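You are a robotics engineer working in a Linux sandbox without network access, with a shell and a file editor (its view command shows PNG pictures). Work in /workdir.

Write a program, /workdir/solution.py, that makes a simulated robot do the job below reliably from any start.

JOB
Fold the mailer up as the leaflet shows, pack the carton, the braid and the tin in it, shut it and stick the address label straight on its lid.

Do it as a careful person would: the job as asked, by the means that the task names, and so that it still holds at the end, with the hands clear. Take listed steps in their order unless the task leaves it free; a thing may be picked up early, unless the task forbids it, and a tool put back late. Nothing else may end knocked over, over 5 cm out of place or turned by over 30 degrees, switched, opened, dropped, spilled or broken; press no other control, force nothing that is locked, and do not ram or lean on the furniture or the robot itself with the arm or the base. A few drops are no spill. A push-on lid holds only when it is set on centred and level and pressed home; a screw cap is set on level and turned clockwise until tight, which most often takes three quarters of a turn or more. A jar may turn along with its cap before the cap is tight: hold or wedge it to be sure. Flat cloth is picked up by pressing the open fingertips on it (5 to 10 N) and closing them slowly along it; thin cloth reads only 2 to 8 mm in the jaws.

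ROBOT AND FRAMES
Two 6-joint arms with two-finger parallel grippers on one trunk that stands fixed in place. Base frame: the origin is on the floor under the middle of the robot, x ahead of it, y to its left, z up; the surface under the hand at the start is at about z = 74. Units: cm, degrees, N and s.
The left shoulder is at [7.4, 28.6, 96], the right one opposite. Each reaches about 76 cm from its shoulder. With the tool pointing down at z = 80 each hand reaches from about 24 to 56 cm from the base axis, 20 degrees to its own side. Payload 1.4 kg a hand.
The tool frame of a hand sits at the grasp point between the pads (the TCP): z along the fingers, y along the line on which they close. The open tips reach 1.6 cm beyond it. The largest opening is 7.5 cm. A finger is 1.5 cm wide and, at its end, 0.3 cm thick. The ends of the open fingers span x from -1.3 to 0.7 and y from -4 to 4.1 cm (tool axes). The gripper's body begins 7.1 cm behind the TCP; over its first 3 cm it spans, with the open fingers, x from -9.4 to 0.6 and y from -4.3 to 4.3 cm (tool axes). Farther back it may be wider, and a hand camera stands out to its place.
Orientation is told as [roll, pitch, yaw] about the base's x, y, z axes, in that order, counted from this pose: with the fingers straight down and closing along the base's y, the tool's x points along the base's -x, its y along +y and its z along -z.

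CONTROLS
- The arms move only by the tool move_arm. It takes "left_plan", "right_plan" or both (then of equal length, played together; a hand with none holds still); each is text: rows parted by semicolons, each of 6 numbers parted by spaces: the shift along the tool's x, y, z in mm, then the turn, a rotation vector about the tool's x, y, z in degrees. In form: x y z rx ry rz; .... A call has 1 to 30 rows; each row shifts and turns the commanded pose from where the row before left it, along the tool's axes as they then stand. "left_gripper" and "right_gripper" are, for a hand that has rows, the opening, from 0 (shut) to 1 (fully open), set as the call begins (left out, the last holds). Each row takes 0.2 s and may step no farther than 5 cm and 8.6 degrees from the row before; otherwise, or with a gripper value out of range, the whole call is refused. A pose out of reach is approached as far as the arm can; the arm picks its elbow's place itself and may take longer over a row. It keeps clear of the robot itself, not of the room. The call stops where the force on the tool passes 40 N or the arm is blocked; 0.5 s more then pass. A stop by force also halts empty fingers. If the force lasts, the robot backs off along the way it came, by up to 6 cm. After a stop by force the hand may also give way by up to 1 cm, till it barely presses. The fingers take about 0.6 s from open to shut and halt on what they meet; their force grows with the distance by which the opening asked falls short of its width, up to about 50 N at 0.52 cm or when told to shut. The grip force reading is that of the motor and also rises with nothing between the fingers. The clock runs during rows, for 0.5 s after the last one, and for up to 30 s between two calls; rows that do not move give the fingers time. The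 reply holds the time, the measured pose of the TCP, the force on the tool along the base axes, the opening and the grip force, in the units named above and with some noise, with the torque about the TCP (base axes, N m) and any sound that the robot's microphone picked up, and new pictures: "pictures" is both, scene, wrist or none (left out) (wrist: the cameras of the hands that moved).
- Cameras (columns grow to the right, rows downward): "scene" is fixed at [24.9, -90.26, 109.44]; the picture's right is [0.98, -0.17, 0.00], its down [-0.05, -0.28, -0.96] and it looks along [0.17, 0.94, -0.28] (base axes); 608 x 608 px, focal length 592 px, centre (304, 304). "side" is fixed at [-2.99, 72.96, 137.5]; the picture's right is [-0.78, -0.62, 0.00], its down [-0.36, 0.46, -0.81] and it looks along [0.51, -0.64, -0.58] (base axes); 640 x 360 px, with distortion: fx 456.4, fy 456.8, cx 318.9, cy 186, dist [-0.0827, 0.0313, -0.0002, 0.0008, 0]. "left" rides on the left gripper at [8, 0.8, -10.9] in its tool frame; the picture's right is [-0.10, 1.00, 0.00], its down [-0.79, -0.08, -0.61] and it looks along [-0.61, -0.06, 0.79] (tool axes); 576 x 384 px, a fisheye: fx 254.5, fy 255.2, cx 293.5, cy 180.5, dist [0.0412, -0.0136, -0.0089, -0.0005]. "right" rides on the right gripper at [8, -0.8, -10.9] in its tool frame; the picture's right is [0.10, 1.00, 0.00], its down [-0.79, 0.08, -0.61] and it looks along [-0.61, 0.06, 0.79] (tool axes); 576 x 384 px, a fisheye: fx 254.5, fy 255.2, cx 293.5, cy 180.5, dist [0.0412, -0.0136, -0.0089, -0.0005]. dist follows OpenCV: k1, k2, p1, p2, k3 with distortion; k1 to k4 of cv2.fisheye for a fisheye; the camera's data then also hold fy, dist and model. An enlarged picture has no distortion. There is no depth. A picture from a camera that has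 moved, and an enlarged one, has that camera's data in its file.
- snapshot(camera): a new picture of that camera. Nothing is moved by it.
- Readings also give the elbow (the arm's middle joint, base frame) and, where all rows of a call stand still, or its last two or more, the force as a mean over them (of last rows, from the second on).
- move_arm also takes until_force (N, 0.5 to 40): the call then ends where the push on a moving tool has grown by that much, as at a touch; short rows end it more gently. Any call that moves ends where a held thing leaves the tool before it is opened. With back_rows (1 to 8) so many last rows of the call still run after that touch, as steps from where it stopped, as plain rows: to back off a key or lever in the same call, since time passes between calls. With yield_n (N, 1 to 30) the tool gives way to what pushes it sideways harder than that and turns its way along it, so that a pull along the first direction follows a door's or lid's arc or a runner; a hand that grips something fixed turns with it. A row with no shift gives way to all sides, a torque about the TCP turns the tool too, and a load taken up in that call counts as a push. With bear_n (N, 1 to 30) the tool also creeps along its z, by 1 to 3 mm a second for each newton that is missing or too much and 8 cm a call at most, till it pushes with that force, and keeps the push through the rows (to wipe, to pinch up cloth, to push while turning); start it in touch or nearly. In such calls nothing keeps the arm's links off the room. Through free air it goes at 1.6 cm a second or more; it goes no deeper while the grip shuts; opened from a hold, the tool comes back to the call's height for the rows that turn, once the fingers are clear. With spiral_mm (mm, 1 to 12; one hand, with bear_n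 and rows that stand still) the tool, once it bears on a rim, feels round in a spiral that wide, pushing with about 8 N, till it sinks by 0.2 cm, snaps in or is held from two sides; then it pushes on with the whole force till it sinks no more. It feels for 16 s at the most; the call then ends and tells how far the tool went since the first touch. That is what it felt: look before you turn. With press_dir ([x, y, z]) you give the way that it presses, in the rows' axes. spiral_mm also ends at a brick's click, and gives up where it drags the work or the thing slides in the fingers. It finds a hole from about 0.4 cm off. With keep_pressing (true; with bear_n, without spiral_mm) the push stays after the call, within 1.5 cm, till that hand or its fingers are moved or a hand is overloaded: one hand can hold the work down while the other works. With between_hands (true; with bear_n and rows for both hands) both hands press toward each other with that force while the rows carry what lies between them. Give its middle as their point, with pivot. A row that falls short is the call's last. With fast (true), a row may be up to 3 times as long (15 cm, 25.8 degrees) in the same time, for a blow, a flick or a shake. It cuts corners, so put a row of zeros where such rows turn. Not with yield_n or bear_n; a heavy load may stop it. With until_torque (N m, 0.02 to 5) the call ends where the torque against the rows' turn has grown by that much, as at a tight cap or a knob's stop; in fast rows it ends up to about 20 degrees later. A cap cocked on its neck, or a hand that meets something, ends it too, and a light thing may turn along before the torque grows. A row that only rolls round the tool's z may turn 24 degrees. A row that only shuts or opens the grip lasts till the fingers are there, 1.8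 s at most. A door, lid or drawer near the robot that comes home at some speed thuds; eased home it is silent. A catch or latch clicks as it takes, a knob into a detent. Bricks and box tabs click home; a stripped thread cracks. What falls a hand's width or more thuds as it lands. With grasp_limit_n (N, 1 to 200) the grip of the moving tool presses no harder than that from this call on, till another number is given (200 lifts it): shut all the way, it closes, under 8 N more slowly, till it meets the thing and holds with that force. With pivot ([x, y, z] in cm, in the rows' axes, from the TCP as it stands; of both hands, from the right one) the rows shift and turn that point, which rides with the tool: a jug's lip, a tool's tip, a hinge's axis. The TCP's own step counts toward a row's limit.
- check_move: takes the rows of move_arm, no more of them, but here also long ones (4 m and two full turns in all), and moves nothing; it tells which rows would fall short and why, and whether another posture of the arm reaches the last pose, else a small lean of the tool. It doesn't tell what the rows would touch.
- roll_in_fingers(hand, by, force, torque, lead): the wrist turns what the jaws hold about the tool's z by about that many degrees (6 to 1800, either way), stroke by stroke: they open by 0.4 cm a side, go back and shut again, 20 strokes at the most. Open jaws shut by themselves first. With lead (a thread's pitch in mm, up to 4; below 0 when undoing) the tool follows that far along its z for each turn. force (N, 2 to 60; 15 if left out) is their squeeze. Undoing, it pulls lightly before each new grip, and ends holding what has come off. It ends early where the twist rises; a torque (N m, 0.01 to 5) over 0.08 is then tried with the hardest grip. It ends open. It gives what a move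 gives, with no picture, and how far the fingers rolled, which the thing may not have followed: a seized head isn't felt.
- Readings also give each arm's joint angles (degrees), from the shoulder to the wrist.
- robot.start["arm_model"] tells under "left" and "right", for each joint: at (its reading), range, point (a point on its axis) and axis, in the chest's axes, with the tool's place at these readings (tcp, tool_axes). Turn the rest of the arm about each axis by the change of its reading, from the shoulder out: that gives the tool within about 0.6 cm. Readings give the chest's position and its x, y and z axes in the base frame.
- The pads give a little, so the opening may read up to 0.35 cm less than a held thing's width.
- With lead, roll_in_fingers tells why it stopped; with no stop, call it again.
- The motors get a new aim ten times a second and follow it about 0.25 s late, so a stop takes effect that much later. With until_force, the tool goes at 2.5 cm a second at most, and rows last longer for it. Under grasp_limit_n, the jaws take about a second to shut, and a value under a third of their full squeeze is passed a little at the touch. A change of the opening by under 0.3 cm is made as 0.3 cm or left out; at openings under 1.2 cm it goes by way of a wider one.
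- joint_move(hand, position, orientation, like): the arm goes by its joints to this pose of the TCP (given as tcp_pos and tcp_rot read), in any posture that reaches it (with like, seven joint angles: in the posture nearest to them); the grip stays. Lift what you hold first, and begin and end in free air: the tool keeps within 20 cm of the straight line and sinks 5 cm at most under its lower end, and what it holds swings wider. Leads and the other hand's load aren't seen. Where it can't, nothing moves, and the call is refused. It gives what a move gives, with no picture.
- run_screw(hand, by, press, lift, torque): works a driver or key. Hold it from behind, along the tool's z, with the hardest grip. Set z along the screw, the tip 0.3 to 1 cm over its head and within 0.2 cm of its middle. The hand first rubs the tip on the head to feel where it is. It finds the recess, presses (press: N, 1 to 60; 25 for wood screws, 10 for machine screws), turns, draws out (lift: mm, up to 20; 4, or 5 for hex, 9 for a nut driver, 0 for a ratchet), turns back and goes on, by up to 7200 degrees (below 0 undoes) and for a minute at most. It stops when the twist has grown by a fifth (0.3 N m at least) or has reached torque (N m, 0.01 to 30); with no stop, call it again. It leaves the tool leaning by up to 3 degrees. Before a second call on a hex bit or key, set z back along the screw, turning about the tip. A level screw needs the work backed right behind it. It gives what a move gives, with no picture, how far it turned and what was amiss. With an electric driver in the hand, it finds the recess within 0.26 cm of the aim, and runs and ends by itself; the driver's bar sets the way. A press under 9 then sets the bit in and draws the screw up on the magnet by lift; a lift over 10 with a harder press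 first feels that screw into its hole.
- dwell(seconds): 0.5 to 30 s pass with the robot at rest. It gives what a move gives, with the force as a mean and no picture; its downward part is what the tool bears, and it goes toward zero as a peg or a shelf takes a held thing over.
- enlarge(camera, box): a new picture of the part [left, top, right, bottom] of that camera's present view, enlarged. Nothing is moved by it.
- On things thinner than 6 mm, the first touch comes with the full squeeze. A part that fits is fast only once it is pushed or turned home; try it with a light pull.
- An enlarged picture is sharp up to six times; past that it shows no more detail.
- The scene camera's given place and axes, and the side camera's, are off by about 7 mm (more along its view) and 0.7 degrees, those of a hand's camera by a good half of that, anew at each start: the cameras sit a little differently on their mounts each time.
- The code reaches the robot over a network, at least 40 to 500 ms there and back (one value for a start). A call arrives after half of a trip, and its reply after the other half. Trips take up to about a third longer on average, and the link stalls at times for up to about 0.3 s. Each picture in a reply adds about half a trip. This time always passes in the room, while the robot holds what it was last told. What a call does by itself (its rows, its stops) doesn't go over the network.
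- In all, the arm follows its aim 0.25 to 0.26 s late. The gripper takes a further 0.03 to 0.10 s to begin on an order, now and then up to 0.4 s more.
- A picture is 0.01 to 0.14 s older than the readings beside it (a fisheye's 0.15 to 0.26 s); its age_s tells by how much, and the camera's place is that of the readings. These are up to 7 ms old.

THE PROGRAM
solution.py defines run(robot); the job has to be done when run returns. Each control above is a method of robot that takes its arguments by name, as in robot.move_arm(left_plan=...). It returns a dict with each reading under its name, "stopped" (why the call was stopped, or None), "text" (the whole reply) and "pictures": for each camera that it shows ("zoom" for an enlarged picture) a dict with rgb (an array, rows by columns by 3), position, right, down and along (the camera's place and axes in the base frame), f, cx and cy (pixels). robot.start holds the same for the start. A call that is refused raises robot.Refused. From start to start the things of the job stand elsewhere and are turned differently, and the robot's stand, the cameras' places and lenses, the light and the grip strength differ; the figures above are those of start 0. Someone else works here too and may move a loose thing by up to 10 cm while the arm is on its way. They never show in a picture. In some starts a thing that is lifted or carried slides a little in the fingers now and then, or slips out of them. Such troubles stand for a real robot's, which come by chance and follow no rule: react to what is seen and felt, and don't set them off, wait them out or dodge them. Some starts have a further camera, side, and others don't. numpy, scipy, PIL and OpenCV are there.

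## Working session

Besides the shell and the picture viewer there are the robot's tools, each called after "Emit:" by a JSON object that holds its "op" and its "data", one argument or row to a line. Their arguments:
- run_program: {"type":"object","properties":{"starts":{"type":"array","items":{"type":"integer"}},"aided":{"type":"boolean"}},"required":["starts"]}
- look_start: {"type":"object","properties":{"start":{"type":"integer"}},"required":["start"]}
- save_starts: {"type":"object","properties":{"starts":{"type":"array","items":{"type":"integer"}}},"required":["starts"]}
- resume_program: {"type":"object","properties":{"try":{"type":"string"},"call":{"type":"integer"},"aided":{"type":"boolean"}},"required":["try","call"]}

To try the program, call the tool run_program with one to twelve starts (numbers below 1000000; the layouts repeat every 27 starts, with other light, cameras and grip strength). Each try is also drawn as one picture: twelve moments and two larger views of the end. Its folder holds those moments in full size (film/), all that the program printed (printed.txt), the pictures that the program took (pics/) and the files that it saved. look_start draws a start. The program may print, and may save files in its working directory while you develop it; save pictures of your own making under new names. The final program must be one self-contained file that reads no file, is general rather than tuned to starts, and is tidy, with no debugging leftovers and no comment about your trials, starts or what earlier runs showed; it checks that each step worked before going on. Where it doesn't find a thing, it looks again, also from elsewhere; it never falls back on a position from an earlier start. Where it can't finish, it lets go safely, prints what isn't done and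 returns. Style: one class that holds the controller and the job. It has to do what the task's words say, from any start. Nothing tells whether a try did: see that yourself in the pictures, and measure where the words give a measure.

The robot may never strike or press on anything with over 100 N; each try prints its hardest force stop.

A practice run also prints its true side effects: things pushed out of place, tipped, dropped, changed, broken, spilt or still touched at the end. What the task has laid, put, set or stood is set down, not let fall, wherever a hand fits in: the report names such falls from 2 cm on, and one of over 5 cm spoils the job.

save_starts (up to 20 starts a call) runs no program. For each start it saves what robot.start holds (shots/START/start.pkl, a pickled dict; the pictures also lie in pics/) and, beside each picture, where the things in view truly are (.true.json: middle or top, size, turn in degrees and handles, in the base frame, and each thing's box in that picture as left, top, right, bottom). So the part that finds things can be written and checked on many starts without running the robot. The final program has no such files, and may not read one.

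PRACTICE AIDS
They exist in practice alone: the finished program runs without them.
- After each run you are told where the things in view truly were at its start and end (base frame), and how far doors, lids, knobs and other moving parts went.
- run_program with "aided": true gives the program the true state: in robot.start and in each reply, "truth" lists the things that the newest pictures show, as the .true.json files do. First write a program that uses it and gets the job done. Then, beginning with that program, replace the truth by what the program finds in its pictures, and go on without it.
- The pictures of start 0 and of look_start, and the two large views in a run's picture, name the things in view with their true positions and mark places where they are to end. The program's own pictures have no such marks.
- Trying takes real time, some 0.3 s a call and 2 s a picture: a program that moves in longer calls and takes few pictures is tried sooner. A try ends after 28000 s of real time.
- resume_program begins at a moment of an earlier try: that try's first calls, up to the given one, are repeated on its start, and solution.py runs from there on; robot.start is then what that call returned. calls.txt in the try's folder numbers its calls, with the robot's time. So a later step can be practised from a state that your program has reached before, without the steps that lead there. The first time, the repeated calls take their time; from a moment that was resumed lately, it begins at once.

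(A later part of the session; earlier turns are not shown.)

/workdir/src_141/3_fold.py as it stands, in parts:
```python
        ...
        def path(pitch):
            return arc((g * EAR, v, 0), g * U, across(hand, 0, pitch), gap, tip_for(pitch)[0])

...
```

Emit:
{"op": "run_program", "data": {
  "starts": [1073,1074,1075,1076,1077]
}}

```text
start 1073: the program ran to its end; ended at 686 s after 386 calls; force stops 0; side effects: none; picture: runs/143_start1073/film.png
truly, at the start (base frame, cm): mailer middle [46.2, 2.9, 74.1], turned -68.0 degrees; carton middle [39.8, -34.9, 75.2], turned -91.0 degrees; mailer inside top [46.5, 3.1, 74.3], turned -68.0 degrees; braid middle [48.0, -35.5, 75.2], turned -98.0 degrees; tin middle [56.3, -36.0, 75.2], turned -86.0 degrees; address label middle [50.5, 42.4, 81.5], turned -123.0 degrees; label feeder middle [53.8, 40.1, 77.7], turned -123.0 degrees; mailer left inner wall middle [38.3, 22.3, 74.1], turned to 0.0 degrees (shut 90.0, open 0.0); mailer left wall top middle [39.8, 18.7, 74.1], turned to 0.0 degrees (shut 90.0, open 0.0); order tray middle [48.0, -35.5, 74.6], turned -94.0 degrees; mailer left outer wall middle [41.3, 15.0, 74.1], turned to -0.0 degrees (shut 90.0, open 0.0); mailer left front ear middle [33.9, 10.2, 74.1], turned to -0.0 degrees (shut 90.0, open 0.0); mailer left back ear middle [50.0, 16.6, 74.1], turned to 0.0 degrees (shut 90.0, open 0.0); mailer left lid wing middle [58.2, 19.5, 74.1], turned to 0.0 degrees (shut 90.0, open 0.0)
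truly, at the end (base frame, cm): mailer middle [40.5, 2.2, 74.1], turned -107.0 degrees; carton middle [41.4, 4.8, 75.1], turned -17.0 degrees; mailer inside top [40.9, 2.1, 74.3], turned -107.0 degrees; braid middle [40.1, -1.0, 75.1], turned -16.0 degrees; tin middle [41.7, 4.4, 76.7], turned -93.0 degrees; address label middle [40.1, 0.3, 81.4], turned -106.0 degrees; mailer right wall top middle [37.9, -6.5, 81.5], turned to 87.9 degrees (shut 90.0, open 0.0); mailer right front ear middle [35.1, -5.6, 77.7], turned to 89.7 degrees (shut 90.0, open 0.0); mailer right lid wing middle [38.5, -5.2, 78.6], turned to 102.9 degrees (shut 90.0, open 0.0); mailer right outer wall middle [37.8, -6.8, 77.8], turned to 89.6 degrees (shut 90.0, open 0.0); mailer right inner wall middle [38.0, -6.1, 77.9], turned to 91.5 degrees (shut 90.0, open 0.0); mailer right back ear middle [40.6, -7.3, 77.6], turned to 89.5 degrees (shut 90.0, open 0.0); mailer left wall top middle [43.0, 10.8, 81.5], turned to 88.8 degrees (shut 90.0, open 0.0); mailer lid middle [40.5, 2.2, 81.2], turned to 91.5 degrees (shut 90.0, open 0.0); mailer left outer wall middle [43.1, 11.1, 77.8], turned to 89.6 degrees (shut 90.0, open 0.0); mailer left front ear middle [40.2, 11.6, 77.7], turned to 89.7 degrees (shut 90.0, open 0.0)
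truly, parts that move: mailer left inner wall turns from 90 (shut) to 0 (open) degrees: 0 at the start, 0 to 110.1 on the way, 90.6 at the end; mailer left wall top turns from 90 (shut) to 0 (open) degrees: 0 at the start, 0 to 99.3 on the way, 88.8 at the end; mailer left outer wall turns from 90 (shut) to 0 (open) degrees: -0 at the start, -0 to 90.4 on the way, 89.6 at the end; mailer left front ear turns from 90 (shut) to 0 (open) degrees: -0 at the start, -43.3 to 172 on the way, 89.7 at the end; mailer left back ear turns from 90 (shut) to 0 (open) degrees: 0 at the start, 0 to 172 on the way, 89.5 at the end; mailer left lid wing turns from 90 (shut) to 0 (open) degrees: 0 at the start, 0 to 172 on the way, 103.2 at the end; mailer right front ear turns from 90 (shut) to 0 (open) degrees: -0 at the start, -43.3 to 172 on the way, 89.7 at the end; mailer right inner wall turns from 90 (shut) to 0 (open) degrees: 0 at the start, 0 to 109.7 on the way, 91.5 at the end
The mailer is folded, packed, shut and labelled.

start 1074: the program ran to its end; ended at 727 s after 382 calls; force stops 0; side effects: none; picture: runs/143_start1074/film.png
truly, at the start (base frame, cm): mailer middle [32.2, 7.2, 74.1], turned -104.0 degrees; carton middle [32.1, -26.1, 75.2], turned -85.0 degrees; mailer inside top [32.6, 7.1, 74.3], turned -104.0 degrees; braid middle [40.3, -25.8, 75.2], turned -92.0 degrees; tin middle [48.6, -25.6, 75.2], turned -80.0 degrees; address label middle [36.6, 43.3, 81.5], turned -115.0 degrees; mailer front wall middle [23.6, 9.3, 74.1], turned to 0.0 degrees (shut 90.0, open 0.0); mailer back wall middle [40.7, 5.1, 74.1], turned to -0.0 degrees (shut 90.0, open 0.0); mailer left outer wall middle [35.3, 19.8, 74.1], turned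 to -0.0 degrees (shut 90.0, open 0.0); mailer left front ear middle [26.4, 20.2, 74.1], turned to -0.0 degrees (shut 90.0, open 0.0); mailer left back ear middle [43.3, 16.1, 74.1], turned to 0.0 degrees (shut 90.0, open 0.0); mailer left wall top middle [36.2, 23.7, 74.1], turned to 0.0 degrees (shut 90.0, open 0.0); mailer right outer wall middle [29.1, -5.4, 74.1], turned to -0.0 degrees (shut 90.0, open 0.0); mailer right front ear middle [21.1, -1.7, 74.1], turned to -0.0 degrees (shut 90.0, open 0.0); mailer right back ear middle [37.9, -5.8, 74.1], turned to 0.0 degrees (shut 90.0, open 0.0); mailer lid middle [49.1, 3.1, 74.1], turned to -0.0 degrees (shut 90.0, open 0.0)
truly, at the end (base frame, cm): mailer middle [40.5, 4.0, 74.1], turned -107.0 degrees; mailer inside top [40.9, 3.9, 74.3], turned -107.0 degrees; braid middle [39.9, 0.8, 75.1], turned 163.0 degrees; tin middle [41.7, 6.4, 76.7], turned -107.0 degrees; address label middle [40.2, 2.2, 81.4], turned -107.0 degrees; mailer right wall top middle [37.9, -4.6, 81.4], turned to 92.5 degrees (shut 90.0, open 0.0); mailer right front ear middle [35.1, -3.7, 77.7], turned to 89.7 degrees (shut 90.0, open 0.0); mailer right lid wing middle [38.5, -3.3, 78.6], turned to 102.9 degrees (shut 90.0, open 0.0); mailer right outer wall middle [37.8, -4.9, 77.8], turned to 89.6 degrees (shut 90.0, open 0.0); mailer right inner wall middle [38.0, -4.3, 77.9], turned to 87.0 degrees (shut 90.0, open 0.0); mailer right back ear middle [40.5, -5.4, 77.6], turned to 89.5 degrees (shut 90.0, open 0.0); mailer left wall top middle [43.2, 12.6, 81.4], turned to 93.9 degrees (shut 90.0, open 0.0); mailer lid middle [40.5, 4.0, 81.2], turned to 91.5 degrees (shut 90.0, open 0.0); mailer left outer wall middle [43.3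, 12.9, 77.8], turned to 89.7 degrees (shut 90.0, open 0.0); mailer left front ear middle [40.4, 13.5, 77.7], turned to 89.9 degrees (shut 90.0, open 0.0); mailer left inner wall middle [43.1, 12.3, 77.8], turned to 85.5 degrees (shut 90.0, open 0.0)
truly, parts that move: mailer front wall turns from 90 (shut) to 0 (open) degrees: 0 at the start, 0 to 151.9 on the way, 89.3 at the end; mailer back wall turns from 90 (shut) to 0 (open) degrees: -0 at the start, -0 to 91.1 on the way, 91 at the end; mailer left outer wall turns from 90 (shut) to 0 (open) degrees: -0 at the start, -0 to 90.4 on the way, 89.7 at the end; mailer left front ear turns from 90 (shut) to 0 (open) degrees: -0 at the start, -47.3 to 172 on the way, 89.9 at the end; mailer left back ear turns from 90 (shut) to 0 (open) degrees: 0 at the start, 0 to 172 on the way, 90 at the end; mailer left wall top turns from 90 (shut) to 0 (open) degrees: 0 at the start, 0 to 99.2 on the way, 93.9 at the end; mailer right outer wall turns from 90 (shut) to 0 (open) degrees: -0 at the start, -0 to 90.4 on the way, 89.6 at the end; mailer right front ear turns from 90 (shut) to 0 (open) degrees: -0 at the start, -47.3 to 172 on the way, 89.7 at the end
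The mailer is folded, packed, shut and labelled.

start 1075: the program ran to its end; ended at 737 s after 388 calls; force stops 0; side effects: none; picture: runs/143_start1075/film.png
truly, at the start (base frame, cm): mailer middle [42.3, -17.4, 74.1], turned -111.0 degrees; carton middle [45.1, -43.8, 75.2], turned -108.0 degrees; mailer inside top [42.7, -17.5, 74.3], turned -111.0 degrees; braid middle [52.8, -46.7, 75.2], turned -115.0 degrees; tin middle [60.5, -49.7, 75.2], turned -103.0 degrees; address label middle [44.3, 24.7, 81.5], turned -58.0 degrees; mailer left front ear middle [38.4, -3.7, 74.1], turned to -0.0 degrees (shut 90.0, open 0.0); mailer front wall middle [34.2, -14.2, 74.1], turned to -0.0 degrees (shut 90.0, open 0.0); mailer left outer wall middle [47.1, -5.3, 74.1], turned to -0.0 degrees (shut 90.0, open 0.0); mailer left wall top middle [48.6, -1.6, 74.1], turned to 0.0 degrees (shut 90.0, open 0.0); mailer left inner wall middle [50.0, 2.0, 74.1], turned to 0.0 degrees (shut 90.0, open 0.0); mailer right front ear middle [30.2, -24.7, 74.1], turned to -0.0 degrees (shut 90.0, open 0.0); mailer left back ear middle [54.5, -10.1, 74.1], turned to 0.0 degrees (shut 90.0, open 0.0); mailer right inner wall middle [34.7, -36.8, 74.1], turned to 0.0 degrees (shut 90.0, open 0.0); mailer back wall middle [50.6, -20.6, 74.1], turned to -0.0 degrees (shut 90.0, open 0.0); label feeder middle [47.7, 26.9, 77.7], turned -58.0 degrees
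truly, at the end (base frame, cm): mailer middle [40.3, -9.8, 74.1], turned -91.0 degrees; carton middle [40.7, -7.1, 75.1], turned -179.0 degrees; mailer inside top [40.7, -9.8, 74.3], turned -91.0 degrees; braid middle [40.6, -12.9, 75.1], turned 179.0 degrees; tin middle [40.7, -7.0, 76.7], turned -74.0 degrees; address label middle [40.2, -11.8, 81.4], turned -92.0 degrees; mailer right wall top middle [40.1, -18.8, 81.4], turned to 91.7 degrees (shut 90.0, open 0.0); mailer right lid wing middle [40.3, -17.4, 78.6], turned to 102.9 degrees (shut 90.0, open 0.0); mailer right front ear middle [37.2, -18.7, 77.7], turned to 89.5 degrees (shut 90.0, open 0.0); mailer right outer wall middle [40.1, -19.1, 77.8], turned to 89.6 degrees (shut 90.0, open 0.0); mailer right inner wall middle [40.1, -18.4, 77.9], turned to 87.8 degrees (shut 90.0, open 0.0); mailer right back ear middle [42.9, -18.9, 77.6], turned to 89.5 degrees (shut 90.0, open 0.0); mailer left wall top middle [40.4, -0.8, 81.4], turned to 93.3 degrees (shut 90.0, open 0.0); mailer lid middle [40.3, -9.8, 81.2], turned to 91.5 degrees (shut 90.0, open 0.0); mailer left outer wall middle [40.4, -0.4, 77.8], turned to 89.6 degrees (shut 90.0, open 0.0); mailer left front ear middle [37.5, -0.7, 77.7], turned to 89.5 degrees (shut 90.0, open 0.0)
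truly, parts that move: mailer left front ear turns from 90 (shut) to 0 (open) degrees: -0 at the start, -30.6 to 172 on the way, 89.5 at the end; mailer front wall turns from 90 (shut) to 0 (open) degrees: -0 at the start, -0 to 147.8 on the way, 89.3 at the end; mailer left outer wall turns from 90 (shut) to 0 (open) degrees: -0 at the start, -0 to 90.4 on the way, 89.6 at the end; mailer left wall top turns from 90 (shut) to 0 (open) degrees: 0 at the start, 0 to 99.2 on the way, 93.3 at the end; mailer left inner wall turns from 90 (shut) to 0 (open) degrees: 0 at the start, 0 to 109.7 on the way, 86.1 at the end; mailer right front ear turns from 90 (shut) to 0 (open) degrees: -0 at the start, -30.6 to 172 on the way, 89.5 at the end; mailer left back ear turns from 90 (shut) to 0 (open) degrees: 0 at the start, 0 to 172 on the way, 89.5 at the end; mailer right inner wall turns from 90 (shut) to 0 (open) degrees: 0 at the start, 0 to 110 on the way, 87.8 at the end
The mailer is folded, packed, shut and labelled.

start 1076: the program ran to its end; ended at 763 s after 389 calls; force stops 0; side effects: none; picture: runs/143_start1076/film.png
truly, at the start (base frame, cm): mailer middle [45.7, 10.2, 74.1], turned -104.0 degrees; carton middle [40.5, -25.7, 75.2], turned -84.0 degrees; mailer inside top [46.1, 10.1, 74.3], turned -104.0 degrees; braid middle [48.7, -25.2, 75.2], turned -91.0 degrees; tin middle [57.0, -24.7, 75.2], turned -79.0 degrees; address label middle [52.2, 45.5, 81.5], turned -80.0 degrees; mailer front wall middle [37.2, 12.3, 74.1], turned to -0.0 degrees (shut 90.0, open 0.0); mailer left front ear middle [40.1, 23.2, 74.1], turned to -0.0 degrees (shut 90.0, open 0.0); mailer left outer wall middle [48.9, 22.8, 74.1],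 turned to -0.0 degrees (shut 90.0, open 0.0); mailer right front ear middle [34.6, 1.3, 74.1], turned to -0.0 degrees (shut 90.0, open 0.0); mailer left wall top middle [49.9, 26.6, 74.1], turned to 0.0 degrees (shut 90.0, open 0.0); mailer left inner wall middle [50.8, 30.4, 74.1], turned to 0.0 degrees (shut 90.0, open 0.0); mailer right outer wall middle [42.6, -2.5, 74.1], turned to -0.0 degrees (shut 90.0, open 0.0); mailer back wall middle [54.3, 8.0, 74.1], turned to -0.0 degrees (shut 90.0, open 0.0); mailer left back ear middle [56.9, 19.0, 74.1], turned to 0.0 degrees (shut 90.0, open 0.0); mailer right wall top middle [41.6, -6.3, 74.1], turned to 0.0 degrees (shut 90.0, open 0.0)
truly, at the end (base frame, cm): mailer middle [39.9, 4.6, 74.1], turned -87.0 degrees; carton middle [40.1, 7.7, 75.1], turned -177.0 degrees; mailer inside top [40.3, 4.6, 74.3], turned -87.0 degrees; braid middle [40.7, 1.8, 75.1], turned -178.0 degrees; tin middle [41.0, 7.5, 76.7], turned -85.0 degrees; address label middle [40.2, 2.4, 81.4], turned -87.0 degrees; mailer right wall top middle [40.4, -4.4, 81.4], turned to 92.2 degrees (shut 90.0, open 0.0); mailer right front ear middle [37.5, -4.6, 77.7], turned to 89.5 degrees (shut 90.0, open 0.0); mailer right lid wing middle [40.5, -3.0, 78.6], turned to 102.9 degrees (shut 90.0, open 0.0); mailer right outer wall middle [40.4, -4.8, 77.8], turned to 89.6 degrees (shut 90.0, open 0.0); mailer right inner wall middle [40.3, -4.0, 77.9], turned to 87.3 degrees (shut 90.0, open 0.0); mailer right back ear middle [43.2, -4.3, 77.6], turned to 89.5 degrees (shut 90.0, open 0.0); mailer left wall top middle [39.5, 13.6, 81.4], turned to 93.5 degrees (shut 90.0, open 0.0); mailer lid middle [39.9, 4.6, 81.2], turned to 91.5 degrees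 (shut 90.0, open 0.0); mailer left outer wall middle [39.5, 13.9, 77.8], turned to 89.6 degrees (shut 90.0, open 0.0); mailer left front ear middle [36.6, 13.4, 77.7], turned to 89.5 degrees (shut 90.0, open 0.0)
truly, parts that move: mailer front wall turns from 90 (shut) to 0 (open) degrees: -0 at the start, -0 to 147.4 on the way, 89.3 at the end; mailer left front ear turns from 90 (shut) to 0 (open) degrees: -0 at the start, -28.4 to 172 on the way, 89.5 at the end; mailer left outer wall turns from 90 (shut) to 0 (open) degrees: -0 at the start, -0 to 90.4 on the way, 89.6 at the end; mailer right front ear turns from 90 (shut) to 0 (open) degrees: -0 at the start, -28.4 to 172 on the way, 89.5 at the end; mailer left wall top turns from 90 (shut) to 0 (open) degrees: 0 at the start, 0 to 99.1 on the way, 93.5 at the end; mailer left inner wall turns from 90 (shut) to 0 (open) degrees: 0 at the start, 0 to 110.8 on the way, 85.9 at the end; mailer right outer wall turns from 90 (shut) to 0 (open) degrees: -0 at the start, -0 to 90.4 on the way, 89.6 at the end; mailer back wall turns from 90 (shut) to 0 (open) degrees: -0 at the start, -0 to 91.1 on the way, 91 at the end
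The mailer is folded, packed, shut and labelled.

start 1077: the program ran to its end; ended at 720 s after 377 calls; force stops 0; side effects: none; picture: runs/143_start1077/film.png
truly, at the start (base frame, cm): mailer middle [42.9, 9.5, 74.1], turned -86.0 degrees; carton middle [51.8, -27.9, 75.2], turned 109.0 degrees; mailer inside top [43.3, 9.6, 74.3], turned -86.0 degrees; braid middle [43.9, -30.1, 75.2], turned 102.0 degrees; tin middle [36.0, -32.4, 75.2], turned 114.0 degrees; address label middle [46.8, 40.7, 81.5], turned -106.0 degrees; mailer front wall middle [34.1, 9.0, 74.1], turned to 0.0 degrees (shut 90.0, open 0.0); mailer left front ear middle [33.6, 20.3, 74.1], turned to -0.0 degrees (shut 90.0, open 0.0); mailer right front ear middle [34.9, -2.2, 74.1], turned to -0.0 degrees (shut 90.0, open 0.0); mailer left outer wall middle [42.1, 22.5, 74.1], turned to -0.0 degrees (shut 90.0, open 0.0); mailer right outer wall middle [43.7, -3.4, 74.1], turned to -0.0 degrees (shut 90.0, open 0.0); mailer left wall top middle [41.8, 26.5, 74.1], turned to 0.0 degrees (shut 90.0, open 0.0); mailer back wall middle [51.7, 10.1, 74.1], turned to -0.0 degrees (shut 90.0, open 0.0); mailer right wall top middle [43.9, -7.4, 74.1], turned to 0.0 degrees (shut 90.0, open 0.0); mailer left back ear middle [50.8, 21.3, 74.1], turned to 0.0 degrees (shut 90.0, open 0.0); mailer left inner wall middle [41.6, 30.4, 74.1], turned to 0.0 degrees (shut 90.0, open 0.0)
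truly, at the end (base frame, cm): mailer middle [43.0, 3.1, 74.1], turned -84.0 degrees; carton middle [43.4, 5.9, 75.1], turned -174.0 degrees; braid middle [44.0, 0.1, 75.1], turned -175.0 degrees; tin middle [42.9, 5.9, 76.7], turned 150.0 degrees; address label middle [43.3, 1.3, 81.4], turned -84.0 degrees; mailer right wall top middle [44.0, -5.9, 81.4], turned to 92.3 degrees (shut 90.0, open 0.0); mailer right lid wing middle [44.1, -4.5, 78.6], turned to 102.9 degrees (shut 90.0, open 0.0); mailer right outer wall middle [44.0, -6.2, 77.8], turned to 89.6 degrees (shut 90.0, open 0.0); mailer right inner wall middle [43.9, -5.5, 77.9], turned to 87.2 degrees (shut 90.0, open 0.0); mailer left wall top middle [42.1, 12.0, 81.4], turned to 93.6 degrees (shut 90.0, open 0.0); mailer lid middle [43.1, 3.1, 81.2], turned to 91.5 degrees (shut 90.0, open 0.0); mailer left outer wall middle [42.1, 12.4, 77.8], turned to 89.6 degrees (shut 90.0, open 0.0); mailer left front ear middle [39.2, 11.7, 77.7], turned to 89.5 degrees (shut 90.0, open 0.0); mailer left inner wall middle [42.2, 11.7, 77.8], turned to 85.8 degrees (shut 90.0, open 0.0); mailer front wall middle [37.9, 2.5, 77.8], turned to 89.3 degrees (shut 90.0, open 0.0); mailer tuck flap middle [38.2, 2.6, 77.7], turned to 88.1 degrees (shut 90.0, open 0.0)
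truly, parts that move: mailer front wall turns from 90 (shut) to 0 (open) degrees: 0 at the start, 0 to 148.7 on the way, 89.3 at the end; mailer left front ear turns from 90 (shut) to 0 (open) degrees: -0 at the start, -34.7 to 172 on the way, 89.5 at the end; mailer right front ear turns from 90 (shut) to 0 (open) degrees: -0 at the start, -34.7 to 172 on the way, 89.5 at the end; mailer left outer wall turns from 90 (shut) to 0 (open) degrees: -0 at the start, -0 to 90.4 on the way, 89.6 at the end; mailer right outer wall turns from 90 (shut) to 0 (open) degrees: -0 at the start, -0 to 90.5 on the way, 89.6 at the end; mailer left wall top turns from 90 (shut) to 0 (open) degrees: 0 at the start, 0 to 99.2 on the way, 93.6 at the end; mailer back wall turns from 90 (shut) to 0 (open) degrees: -0 at the start, -0 to 91.1 on the way, 91 at the end; mailer right wall top turns from 90 (shut) to 0 (open) degrees: 0 at the start, 0 to 99.1 on the way, 92.3 at the end
The mailer is folded, packed, shut and labelled.
```

```bash
cd /workdir; md5sum solution.py; wc -l solution.py; ls runs | grep -E '^14[23]_'; for d in runs/14[23]_*; do echo $d $(wc -l < $d/calls.txt) "printed: $(cat $d/printed.txt | head -3)"; done
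```

```text
d46c33b31cd9392b1b6372d3e806fbc4  solution.py
1939 solution.py
142_start1068
142_start1069
142_start1070
142_start1071
142_start1072
143_start1073
143_start1074
143_start1075
143_start1076
143_start1077
runs/142_start1068 384 printed: The mailer is folded, packed, shut and labelled.
runs/142_start1069 382 printed: The mailer is folded, packed, shut and labelled.
runs/142_start1070 389 printed: The mailer is folded, packed, shut and labelled.
runs/142_start1071 400 printed: The mailer is folded, packed, shut and labelled.
runs/142_start1072 389 printed: The mailer is folded, packed, shut and labelled.
runs/143_start1073 386 printed: The mailer is folded, packed, shut and labelled.
runs/143_start1074 382 printed: The mailer is folded, packed, shut and labelled.
runs/143_start1075 388 printed: The mailer is folded, packed, shut and labelled.
runs/143_start1076 389 printed: The mailer is folded, packed, shut and labelled.
runs/143_start1077 377 printed: The mailer is folded, packed, shut and labelled.
```

View /workdir/runs/143_start1074/film.png

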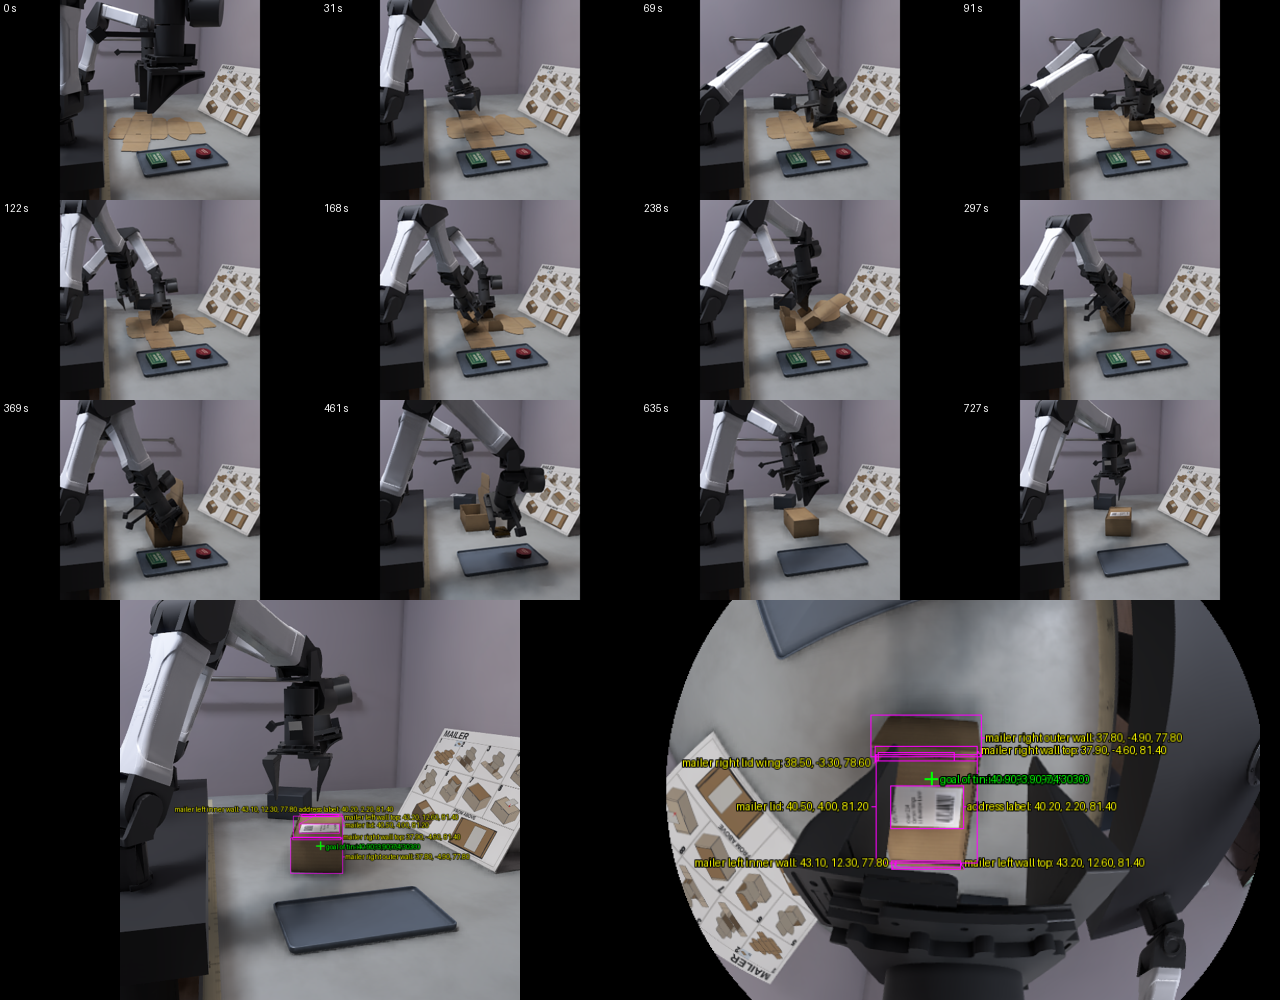

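```bash
cd /workdir; ls runs/143_start1074 runs/143_start1074/pics | head -120; sed -n 215,300p runs/143_start1074/calls.txt | cut -c1-170
```

```text
runs/143_start1074:
calls.txt
film
film.png
pics
printed.txt
solution.py

runs/143_start1074/pics:
000_left.json
000_left.png
000_right.json
000_right.png
000_scene.json
000_scene.png
000_side.json
000_side.png
003_left.json
003_left.png
004_right.json
004_right.png
007_left.json
007_left.png
008_right.json
008_right.png
010_left.json
010_left.png
011_right.json
011_right.png
019_left.json
019_left.png
020_right.json
020_right.png
023_left.json
023_left.png
024_right.json
024_right.png
026_left.json
026_left.png
027_right.json
027_right.png
030_left.json
030_left.png
031_right.json
031_right.png
033_left.json
033_left.png
034_right.json
034_right.png
060_left.json
060_left.png
061_right.json
061_right.png
085_left.json
085_left.png
086_right.json
086_right.png
114_left.json
114_left.png
115_right.json
115_right.png
131_left.json
131_left.png
132_right.json
132_right.png
145_left.json
145_left.png
146_right.json
146_right.png
154_right.json
154_right.png
162_left.json
162_left.png
169_right.json
169_right.png
179_right.json
179_right.png
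209_left.json
209_left.png
214_left.json
214_left.png
226_left.json
226_left.png
254_left.json
254_left.png
255_right.json
255_right.png
257_right.json
257_right.png
259_right.json
259_right.png
261_right.json
261_right.png
263_right.json
263_right.png
265_right.json
265_right.png
271_left.json
271_left.png
272_right.json
272_right.png
280_right.json
280_right.png
283_right.json
283_right.png
285_right.json
285_right.png
287_right.json
287_right.png
289_right.json
289_right.png
291_right.json
291_right.png
297_left.json
297_left.png
298_right.json
298_right.png
305_right.json
305_right.png
309_right.json
215 393.2 s move_arm
216 396.1 s move_arm
217 396.3 s snapshot
218 396.6 s snapshot
219 399.0 s move_arm
220 399.2 s snapshot
221 403.4 s move_arm
222 403.6 s snapshot
223 405.1 s move_arm
224 405.2 s snapshot
225 407.3 s move_arm
226 407.5 s snapshot
227 408.8 s move_arm
228 409.0 s snapshot
229 409.9 s move_arm
230 414.0 s move_arm
231 416.0 s move_arm
232 420.7 s move_arm
233 420.8 s snapshot
234 421.1 s snapshot
235 424.2 s move_arm
236 426.1 s move_arm
237 428.0 s move_arm
238 431.9 s move_arm
239 432.9 s move_arm
240 437.4 s move_arm
241 437.6 s snapshot
242 442.0 s move_arm
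243 444.2 s move_arm
244 444.4 s snapshot
245 448.6 s move_arm
246 448.8 s snapshot
247 450.2 s move_arm
248 450.4 s snapshot
249 452.4 s move_arm
250 452.6 s snapshot
251 454.0 s move_arm
252 454.2 s snapshot
253 455.2 s move_arm
254 459.5 s move_arm
255 461.4 s move_arm
256 466.1 s move_arm
257 466.3 s snapshot
258 466.5 s snapshot
259 469.2 s move_arm
260 471.1 s move_arm
261 473.0 s move_arm
262 476.5 s move_arm
263 477.7 s move_arm
264 481.8 s move_arm
265 482.0 s snapshot
266 486.4 s move_arm
267 488.6 s move_arm
268 488.8 s snapshot
269 491.4 s move_arm
270 491.5 s snapshot
271 493.0 s move_arm
272 493.1 s snapshot
273 495.1 s move_arm
274 495.2 s snapshot
275 496.6 s move_arm
276 496.8 s snapshot
277 497.8 s move_arm
278 501.6 s move_arm
279 503.5 s move_arm
280 506.0 s move_arm
281 506.2 s snapshot
282 506.4 s snapshot
283 509.6 s move_arm
284 511.3 s move_arm
285 513.2 s move_arm
286 517.1 s move_arm
287 518.2 s move_arm
288 522.7 s move_arm
289 522.9 s snapshot
290 527.2 s move_arm
291 527.4 s snapshot
292 527.6 s snapshot
293 530.6 s move_arm
294 532.5 s move_arm
295 534.4 s move_arm
296 536.0 s move_arm
297 539.0 s move_arm
298 540.6 s move_arm
299 541.5 s move_arm
300 544.9 s move_arm
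```

```bash
cd /workdir; grep -n "def " solution.py | sed -n 1,200p
```

```text
67:def cutting_pattern():
69:    def whole(half):
99:def unit(a):
104:def spin(vector):
109:def spin_of(matrix):
113:def cos(angle):
117:def sin(angle):
121:def grid(*values):
126:def frame_of(place):
131:def pose(point, axes, part=(0, 0, TIP), push=(0, 0, 0)):
137:def across(hand, tilt=0, pitch=0):
142:def along(hand, tilt=0, pitch=0):
148:def edgewise(turn, tilt, side):
153:def tip_for(pitch):
158:def arc(crease, out, upright, gap, corner=0):
165:    def at(angle, radius, tilt, inward=0, onward=0, down=0, up=0, gap=gap):
172:def lifted(target, shift):
176:def raised_to(target, height):
181:def panel_frames(angles):
191:def rim(outline, step=.5):
207:def mailer_rims(place, angles):
216:def project(view, points):
227:def sample(image, pixels, outside=np.nan):
233:def make_view(picture):
241:def nudged(view, change):
246:def cover(view, rims):
256:def edge_pixels(view, points):
263:def against_table(view, rims):
270:def find_edges(view, field, points, reach, least):
284:def fit_edges(model, fields, spread, reaches, least, wanted=None):
297:        def misfit(x):
312:def camera_from_blank(view, place):
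325:def top_view(view, field, origin, shape, step, height=0):
331:def blank_seen_at(view):
352:def mount_from_fingers(view):
366:def own_hand(view):
378:def off_table(view):
389:def card_evidence(view):
396:def table_edge(views, place):
406:def likeliest(views, place, angles, name, candidates):
414:def agreement(views, evidence, place, angles):
424:def likeliest_place(views, evidence, place, angles):
426:    def score(place):
434:def table_colour(view, place):
441:def slate_things(views, place, edge):
459:def rectangle(size):
463:def best_place(evidence, origin, step, size, yaws, border=.8):
465:    def drawn(size, yaw):
479:def fit_white(view, points_at, spread, reaches):
483:    def wanted(x):
490:def whiteness(view):
494:def find_label(view, near, height, reach=16):
496:    def points_at(x):
507:def find_held_label(view, tip, axes):
509:    def points_at(x):
518:def climb(score, steps):
528:def good_evidence(view, name, card=None):
540:def good_cover(view, name, place, floor, sides=True, more=0):
549:def good_lies_at(view, evidence, name, place, floor):
551:    def bounds(mask):
561:def find_good(view, evidence, name, floor=TRAY, near=False):
566:    def score(place, floor):
570:    def raised(x):
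598:    def __init__(self, robot):
623:    def forward(self, hand, joints):
633:    def inverse(self, hand, tcp, tool, joints=None, margin=1):
648:    def weight_on(self, hand, joints):
657:    def deflection(errors, torques):
661:    def reading(self, hand):
665:    def joints(self, hand):
668:    def truly(self, hand, joints, torques, errors):
673:    def where(self, hand):
678:    def posture(self, hand, target, joints=None, margin=1):
682:    def to_base(self, target, place=None):
686:    def to_mailer(self, target):
690:    def leeway(self, hand, targets, place=None):
707:    def reaches(self, hand, targets, place=None):
716:    def least_pitch(self, hand, targets_at, pitches, place=None):
723:    def hover(self, hand, point, axes, place=None):
731:    def aside(self, hand, u=14, v=-3, z=16, place=None):
735:    def nearest_posture(self, hand, target, joints):
745:    def command_for(self, hand, target, joints):
753:    def drive(self, ways, grip=None, step=3.0, hold=0, **options):
801:    def plan(self, hand, rows):
813:    def listen(self, reply):
817:    def move(self, ways, grip=None, place=None, **options):
822:    def swing(self, hand, target, place=None):
833:    def go(self, hand, *way, grip=None, **options):
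836:    def press(self, hand, at, force, up=.6):
850:    def pin(self, hand, u, v, tilt=25, force=21, above=9):
852:        def at(up, force=0):
855:        def leaning(pitch, up, force=0):
863:    def unpin(self, up=9):
868:    def work(self, hand, *way, grip=None, **options):
875:    def warily(self):
884:    def in_free_air(self, hand):
889:    def settle(self, hand, share=.3):
894:    def gap(self, hand):
899:    def raw_view(self, hand):
904:    def corrected(self, view, errors=None):
912:    def informed(self, raw):
916:    def view(self, hand):
919:    def locate(self, views, creases=()):
921:        def state(x):
925:        def model(x):
929:        def wanted(x):
935:    def believe(self, place, angles):
941:    def find_mailer(self, views, creases=()):
952:    def look(self, hands=HANDS, creases=()):
958:    def calibrate(self, sightings):
960:        def misfit(x):
982:    def survey(self, stations):
1023:    def look_around(self):
1025:        def station(x, y, z, axes):
1049:    def crowding(self, places, outline):
1060:    def free_place(self, outline, x, y):
1066:    def sliding_path(self, goal):
1080:    def press_points(self, path):
1099:    def slide(self, path):
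1105:            def at(k, up=0, push=(0, 0, 0), hand=hand, spots=spots):
1118:    def station(self, u, v, z, axes):
1121:    def square_up(self):
1141:    def keep_square(self):
1149:    def measure(self, hands, name, candidates):
1157:    def astray(self, hand):
1161:    def bite(self, hand, at, edge, gap, force=12):
1174:    def fold_back_ear(self, hand):
1178:        def path(pitch):
1181:        def corners(pitch):
1196:    def crease_back_ear(self, hand):
1207:    def park(self, hand, axes, u=18, v=-3, z=14):
1210:    def fold_front_wall(self):
1232:    def stand_front_wall(self):
1244:    def on_front_wall(self, hand, u, z, push=(0, 0, 0)):
1249:    def fold_front_ear(self, hand):
1253:        def at(angle, up=0):
1272:    def crease_front_ear(self, hand):
1284:    def on_back_ear(self, hand, angle, pitch, down=0, back=0):
1290:    def take_by_ear(self, hand, angle, pitch):
1303:    def raise_back_wall(self):
1326:    def held(self, down, roll=0, inward=0):
1332:    def hold(self, down, roll=0):
1335:    def let_go(self, hand, *onward, gap=3):
1341:    def on_side(self, hand, u, z, tilt=0, gap=0):
1345:    def round_side(self, hand, z, angle, radius, *rest):
1349:    def roll_side(self, hand):
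1353:        def at(*place):
1368:    def pinch_side(self, hand, lean):
1377:    def seat_tab(self, hand):
1382:        def palm(up, down=0):
1395:    def press_side(self, hand, lean):
1399:        def top(up, down=0):
1406:    def gather_side(self, hand):
1412:    def stands_firm(self, hand):
1418:    def lock_side(self, hand):
1442:    def take_by_side(self, hand):
1452:    def change_hands(self):
1464:    def shift_box(self, goal):
1474:    def roomy_place(self, outline, poses, enough):
1490:    def move_box(self, outline, poses):
1503:    def room_from_box(self, target):
1509:    def view_good(self, name):
1515:    def sight_good(self, name, near=False):
1520:    def search_good(self, name):
1528:            def at(pitch):
1540:    def on_good(u, v, z):
1544:    def holds_good(self, name):
1547:    def pick_good(self, name, place):
1549:        def ease(place):
1554:        def at(up):
1558:        def stays():
1589:    def set_good_down(self, name, u, floor):
1602:    def lies_in_box(self, name, floor):
1614:    def pack_good(self, name, u, floor):
1630:    def pack(self):
1641:    def on_lid(self, point, axes, part=(0, 0, TIP), push=(0, 0, 0), **angles):
1646:    def pinch_lid(self, hand, out=0, up=0, push=(0, 0, 0), **angles):
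1650:    def by_wing(self, hand, angle, out=0, up=0, gap=5.5):
1656:    def poke(self, name, u, v, force=0, off=0, **angles):
1661:    def on_tuck(self, angle, lid=44, force=6, off=0):
1664:    def on_top(self, lid, force=0, off=0):
1667:    def make_room_for_lid(self):
1675:    def take_by_lid(self):
1684:    def crease_wing(self, hand):
1696:    def crease_wings(self):
1709:    def fold_tuck(self):
1711:        def holder(lid, against=(0, 0, 0)):
1734:    def shut_lid(self):
1757:    def spot_label(self):
1761:            def at(pitch):
1777:    def picking(turn, tilt, side):
1785:    def laying(turn, side, v=0):
1790:    def plan_label(self, label):
1805:    def turn_box(self, goal):
1807:        def at(hand, out, up=0, force=0):
1810:        def leaning(hand, pitch, out=0, up=0, force=0):
1825:    def pick_label(self, label, turn, tilt, side):
1835:    def dab(self, u, v, up=0, force=0):
1839:    def lay_label(self, turn, side):
1869:    def stick_label(self):
```

```bash
cd /workdir; sed -n 1509,1640p solution.py; ls runs/143_start1074/pics/*.png | sed -n 60,130p | xargs -n1 basename | tr '\n' ' '
```

```text
    def view_good(self, name):
        """A view of the right camera, and its evidence of one of the goods outside the box."""
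        view = self.view('right')
        mailer = cv2.dilate(cover(view, mailer_rims(self.place, self.angles)), np.ones((15, 15)))
        return view, good_evidence(view, name) * (1 - mailer)

    def sight_good(self, name, near=False):
        """Where, and how high, the right camera sees one of the goods outside the box, if it does."""
        place, floor, share = find_good(*self.view_good(name), name, TRAY, near)
        return place if share > .12 else None, floor

    def search_good(self, name):
        """Looks over the tray and round it until one of the goods is seen; gives its place."""
        middle, shoulder = (self.tray.min(0) + self.tray.max(0)) / 2, self.arms['right']['points'][0, :2]
        beside = self.to_base(pose((19, -3, 0), np.eye(3)))[0][:2]
        for spot in [*(middle + [(-5, 0), (-14, 2), (6, 3), (7, -9), (-8, -10)]), beside]:
            out, reach = unit(spot - shoulder), np.linalg.norm(spot - shoulder)
            place = np.r_[shoulder + out * np.clip(reach, 28, 48), np.degrees(np.arctan2(*out[::-1])) - 90]

            def at(pitch):
                return pose(19 * Z, across('right', 0, pitch))

            pitches = np.arange(np.clip(2 * (reach - 28), -25, 0), 46, 5)
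            pitch = self.least_pitch('right', lambda p: [at(p)], pitches, place)
            self.drive({'right': self.swing('right', at(pitch), place)}, {'right': OPENING}, step=4)
            place = self.sight_good(name)[0]
            if place is not None:
                return place
        return None

    @staticmethod
    def on_good(u, v, z):
        """The pose that holds one of the goods with its underside's middle at a point."""
        return pose((u, v - .2, z + .7), across('right', 0, 34))

    def holds_good(self, name):
        return abs(self.gap('right') - GOODS[name][0][0]) < .7

    def pick_good(self, name, place):
        """Closes in on one of the goods, looking again all the way down, and lifts it; tells whether that worked."""
        def ease(place):
            turn = np.linalg.norm(spin_of(self.aim['right'][1].T @ self.to_base(self.on_good(0, 0, 0), place)[1]))
            room = min(self.room_from_box(self.to_base(self.on_good(0, 0, z), place)) for z in (0, 9))
            return min(6, room + 1, self.leeway('right', [self.on_good(0, 0, z) for z in (0, 4)], place)) - .01 * turn

        def at(up):
            tcp, axes, _ = self.on_good(0, 0, floor + up)
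            return self.hover('right', tcp + TIP * axes[:, 2], axes, place)

        def stays():
            for up in (1, 0):
                self.go('right', at(up), place=place, step=.7, hold=1)
                there = good_lies_at(*self.view_good(name), name, place, floor)
                if not there:
                    self.go('right', at(3.2), place=place)
                    return False
            return True

        floor, steady = TRAY, False
        for look, up in enumerate([7] + [3.2] * 6):
            place = max((place + turn * Z for turn in range(0, 360, 20 if name == 'tin' else 180)), key=ease)
            self.drive({'right': self.swing('right', at(up), place)}, {'right': GOODS[name][0][0] + 1.8})
            seen, floor = self.sight_good(name, near=True)
            if seen is None:
                return False
            change = np.r_[seen[:2] - place[:2], 0 if name == 'tin' else (seen[2] - place[2] + 90) % 180 - 90]
            place, was_steady, steady = place + change, steady, look and (np.abs(change) < [1, 1, 10]).all()
            if steady and (was_steady or stays()):
                break
        else:
            return False
        self.go('right', at(0), place=place, step=.7)
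        self.go('right', at(0), place=place, grip=0, hold=9, grasp_limit_n=7)
        if not self.holds_good(name):
            self.go('right', at(0), at(0), at(0), at(7), place=place, grip=OPENING)
            return False
        self.carrying, self.way_back = name, [self.to_base(at(up), place) for up in (9, 2, 0)]
        self.go('right', at(1), at(2), at(4), at(9), place=place, step=2)
        return True

    def set_good_down(self, name, u, floor):
        """Carries one of the goods over the side wall and sets it down toward the back, clear of the tuck."""
        self.drive({'right': self.swing('right', self.on_good(24, -1, 10))})
        self.look()
        if not self.holds_good(name):
            raise Trouble(f'the {name} slipped out of the fingers')
        self.go('right', self.on_good(13, -1, 10), self.on_good(u, -1, 9.5), self.on_good(u, .1, 8.5))
        self.go('right', self.on_good(u, .1, floor + 6), self.on_good(u, .1, floor + 2), step=1.2)
        self.go('right', self.on_good(u, .9, floor + .9), self.on_good(u, .9, floor + .1), step=.5, hold=1)
        self.carrying = None
        self.go('right', *[self.on_good(u, .9, floor + .1)] * 3, self.on_good(u, .7, floor + 2), self.on_good(u, .1, 8),
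                self.on_good(u + 3, -1, 10), self.aside('right', 10, -7, 13), grip=GOODS[name][0][0] + .8, step=2)

    def lies_in_box(self, name, floor):
        """Looks into the box from above; tells whether one of the goods lies there."""
        looking = [self.hover('right', point, along('right')) for point in ((10, -7, 13), (0, -2, 13))]
        self.drive({'right': self.swing('right', self.aside('right', 10, -7, 13))})
        self.go('right', *looking, grip=OPENING)
        view, (origin, axes) = self.view('right'), frame_of(self.place)
        corners = origin + np.c_[rectangle(np.array([17, 10])), [floor + THICK] * 4] @ axes.T
        inside = cv2.fillPoly(np.zeros(view['light'].shape, np.uint8), [np.int32(project(view, corners))], 1) > 0
        place, _, share = find_good(view, np.where(inside, good_evidence(view, name, inside), -1), name, floor)
        self.go('right', looking[0], self.aside('right', 15, -6))
        return share > .25

    def pack_good(self, name, u, floor):
        """Takes one of the goods from the tray and sets it down in the box."""
        for _ in range(6):
            try:
                place = None if self.carrying else self.search_good(name)
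                if place is not None and not self.pick_good(name, place):
                    continue
                if self.carrying:
                    self.set_good_down(name, u, floor)
            except Trouble:
                self.carrying = self.carrying if self.holds_good(name) else None
                self.drive({'right': [raised_to(self.aim['right'], 12)]})
            if not self.carrying and self.lies_in_box(name, floor):
                return
        raise Trouble(f'the {name} could not be packed')

    def pack(self):
        """Sets the box well away from the tray, as the hand's camera stands far out in picking, and fills it."""
        self.angles.update(back=89.5, front=89, lid=0)
        room = np.r_[grid(range(-13, 22, 2), range(-6, 7, 2)), grid(range(13, 28, 2), range(2, 21, 2))] @ [1, 1j]
        self.move_box(room, [('right', self.on_good(*point)) for point in ((3, 0, 2), (-3, 1, 0), (-3, 0, 9))])
        self.pack_good('carton', -2.8, CARD)
        self.pack_good('braid', 3.1, CARD)
        self.pack_good('tin', -2.8, CARD + THICK)

    # ------------------------------------------------------------ shutting the lid

317_right.png 322_left.png 323_right.png 331_right.png 333_left.png 334_right.png 344_left.png 345_right.png 366_right.png 381_left.png 382_right.png 385_left.png 387_left.png 395_left.png 397_left.png 404_right.png 408_right.png 429_right.png 
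```

```bash
cd /workdir; cat > /tmp/sheet.py <<'EOF'
import glob, os, re
from PIL import Image, ImageDraw
for d in sorted(glob.glob('runs/14[23]_*')):
    ps = sorted(os.path.basename(p)[:-4] for p in glob.glob(d+'/pics/*.png'))
    ps = [(int(p.split('_')[0]), p.split('_')[1]) for p in ps]
    s = ''
    out=[]
    i=0
    while i<len(ps):
        n,c = ps[i]
        if n<230: i+=1; continue
        if c=='left' and i+1<len(ps) and ps[i+1]==(n+1,'right'):
            out.append(f'[P{n}]'); i+=2
        else:
            out.append(f'{c[0]}{n}'); i+=1
    print(d, ' '.join(out))
EOF
python3 /tmp/sheet.py
```

```text
runs/142_start1068 l238 [P265] r268 r270 r272 r274 r276 [P282] r290 r294 r296 r298 r300 r302 [P307] r316 r319 r321 r323 r326 r328 [P333] r342 [P344] [P354] r377 [P392] l396 l398 r405 r408 r431
runs/142_start1069 [P253] r257 r259 r261 r263 r265 [P270] r279 r283 r285 r287 r289 r291 [P296] r305 r308 r310 r312 r315 r317 [P322] r331 [P333] [P343] r366 [P380] l384 l386 l393 l396 r403 r406 r429
runs/142_start1070 l241 [P270] r274 r276 r278 r280 r282 [P287] r296 r299 r302 r304 r306 r308 [P313] r322 r325 r327 r329 r331 r333 [P339] r347 [P349] [P360] r383 [P397] l401 l403 r411 r414 r437
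runs/142_start1071 l241 [P271] r274 r276 r278 r280 r282 [P288] r296 r299 r302 r304 r306 r308 [P313] r322 r325 r327 r329 r331 r334 [P339] r347 [P350] [P360] r383 l399 r401 l404 l406 l413 l415 r423 r426 r448
runs/142_start1072 l230 [P260] r263 r265 r267 r269 r271 [P277] r285 r289 r291 r293 r295 r297 [P302] r311 r314 r316 r318 r320 r322 [P328] r336 [P338] [P349] r372 [P386] l391 l393 l400 l402 r410 r413 r436
runs/143_start1073 [P257] r260 r262 r264 r266 r268 [P274] r282 r286 r288 r290 r292 r294 [P299] r308 r311 r313 r315 r318 r320 [P325] r334 [P336] [P346] r369 [P384] l388 l390 l398 l400 r407 r410 r433
runs/143_start1074 [P254] r257 r259 r261 r263 r265 [P271] r280 r283 r285 r287 r289 r291 [P297] r305 r309 r311 r313 r315 r317 [P322] r331 [P333] [P344] r366 [P381] l385 l387 l395 l397 r404 r408 r429
runs/143_start1075 l231 l243 [P271] r274 r276 r278 r280 r282 [P288] r296 r300 r302 r304 r306 r308 [P313] r322 r325 r327 r329 r332 r334 [P339] r348 [P350] [P360] r383 [P397] l401 l403 r410 r413 r436
runs/143_start1076 l240 [P270] r273 r276 r278 r280 r282 [P287] r296 r299 r301 r304 r306 r308 [P313] r322 r325 r327 r329 r331 r333 [P339] r347 [P349] [P360] r383 [P398] l403 l405 r412 r415 r438
runs/143_start1077 [P257] r260 r262 r264 r266 r268 [P274] r282 r286 r288 r290 r292 r294 [P299] r308 r311 r313 r315 r318 r320 [P325] r334 [P336] [P346] r369 [P384] l388 l390 r397 r401 r423
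```

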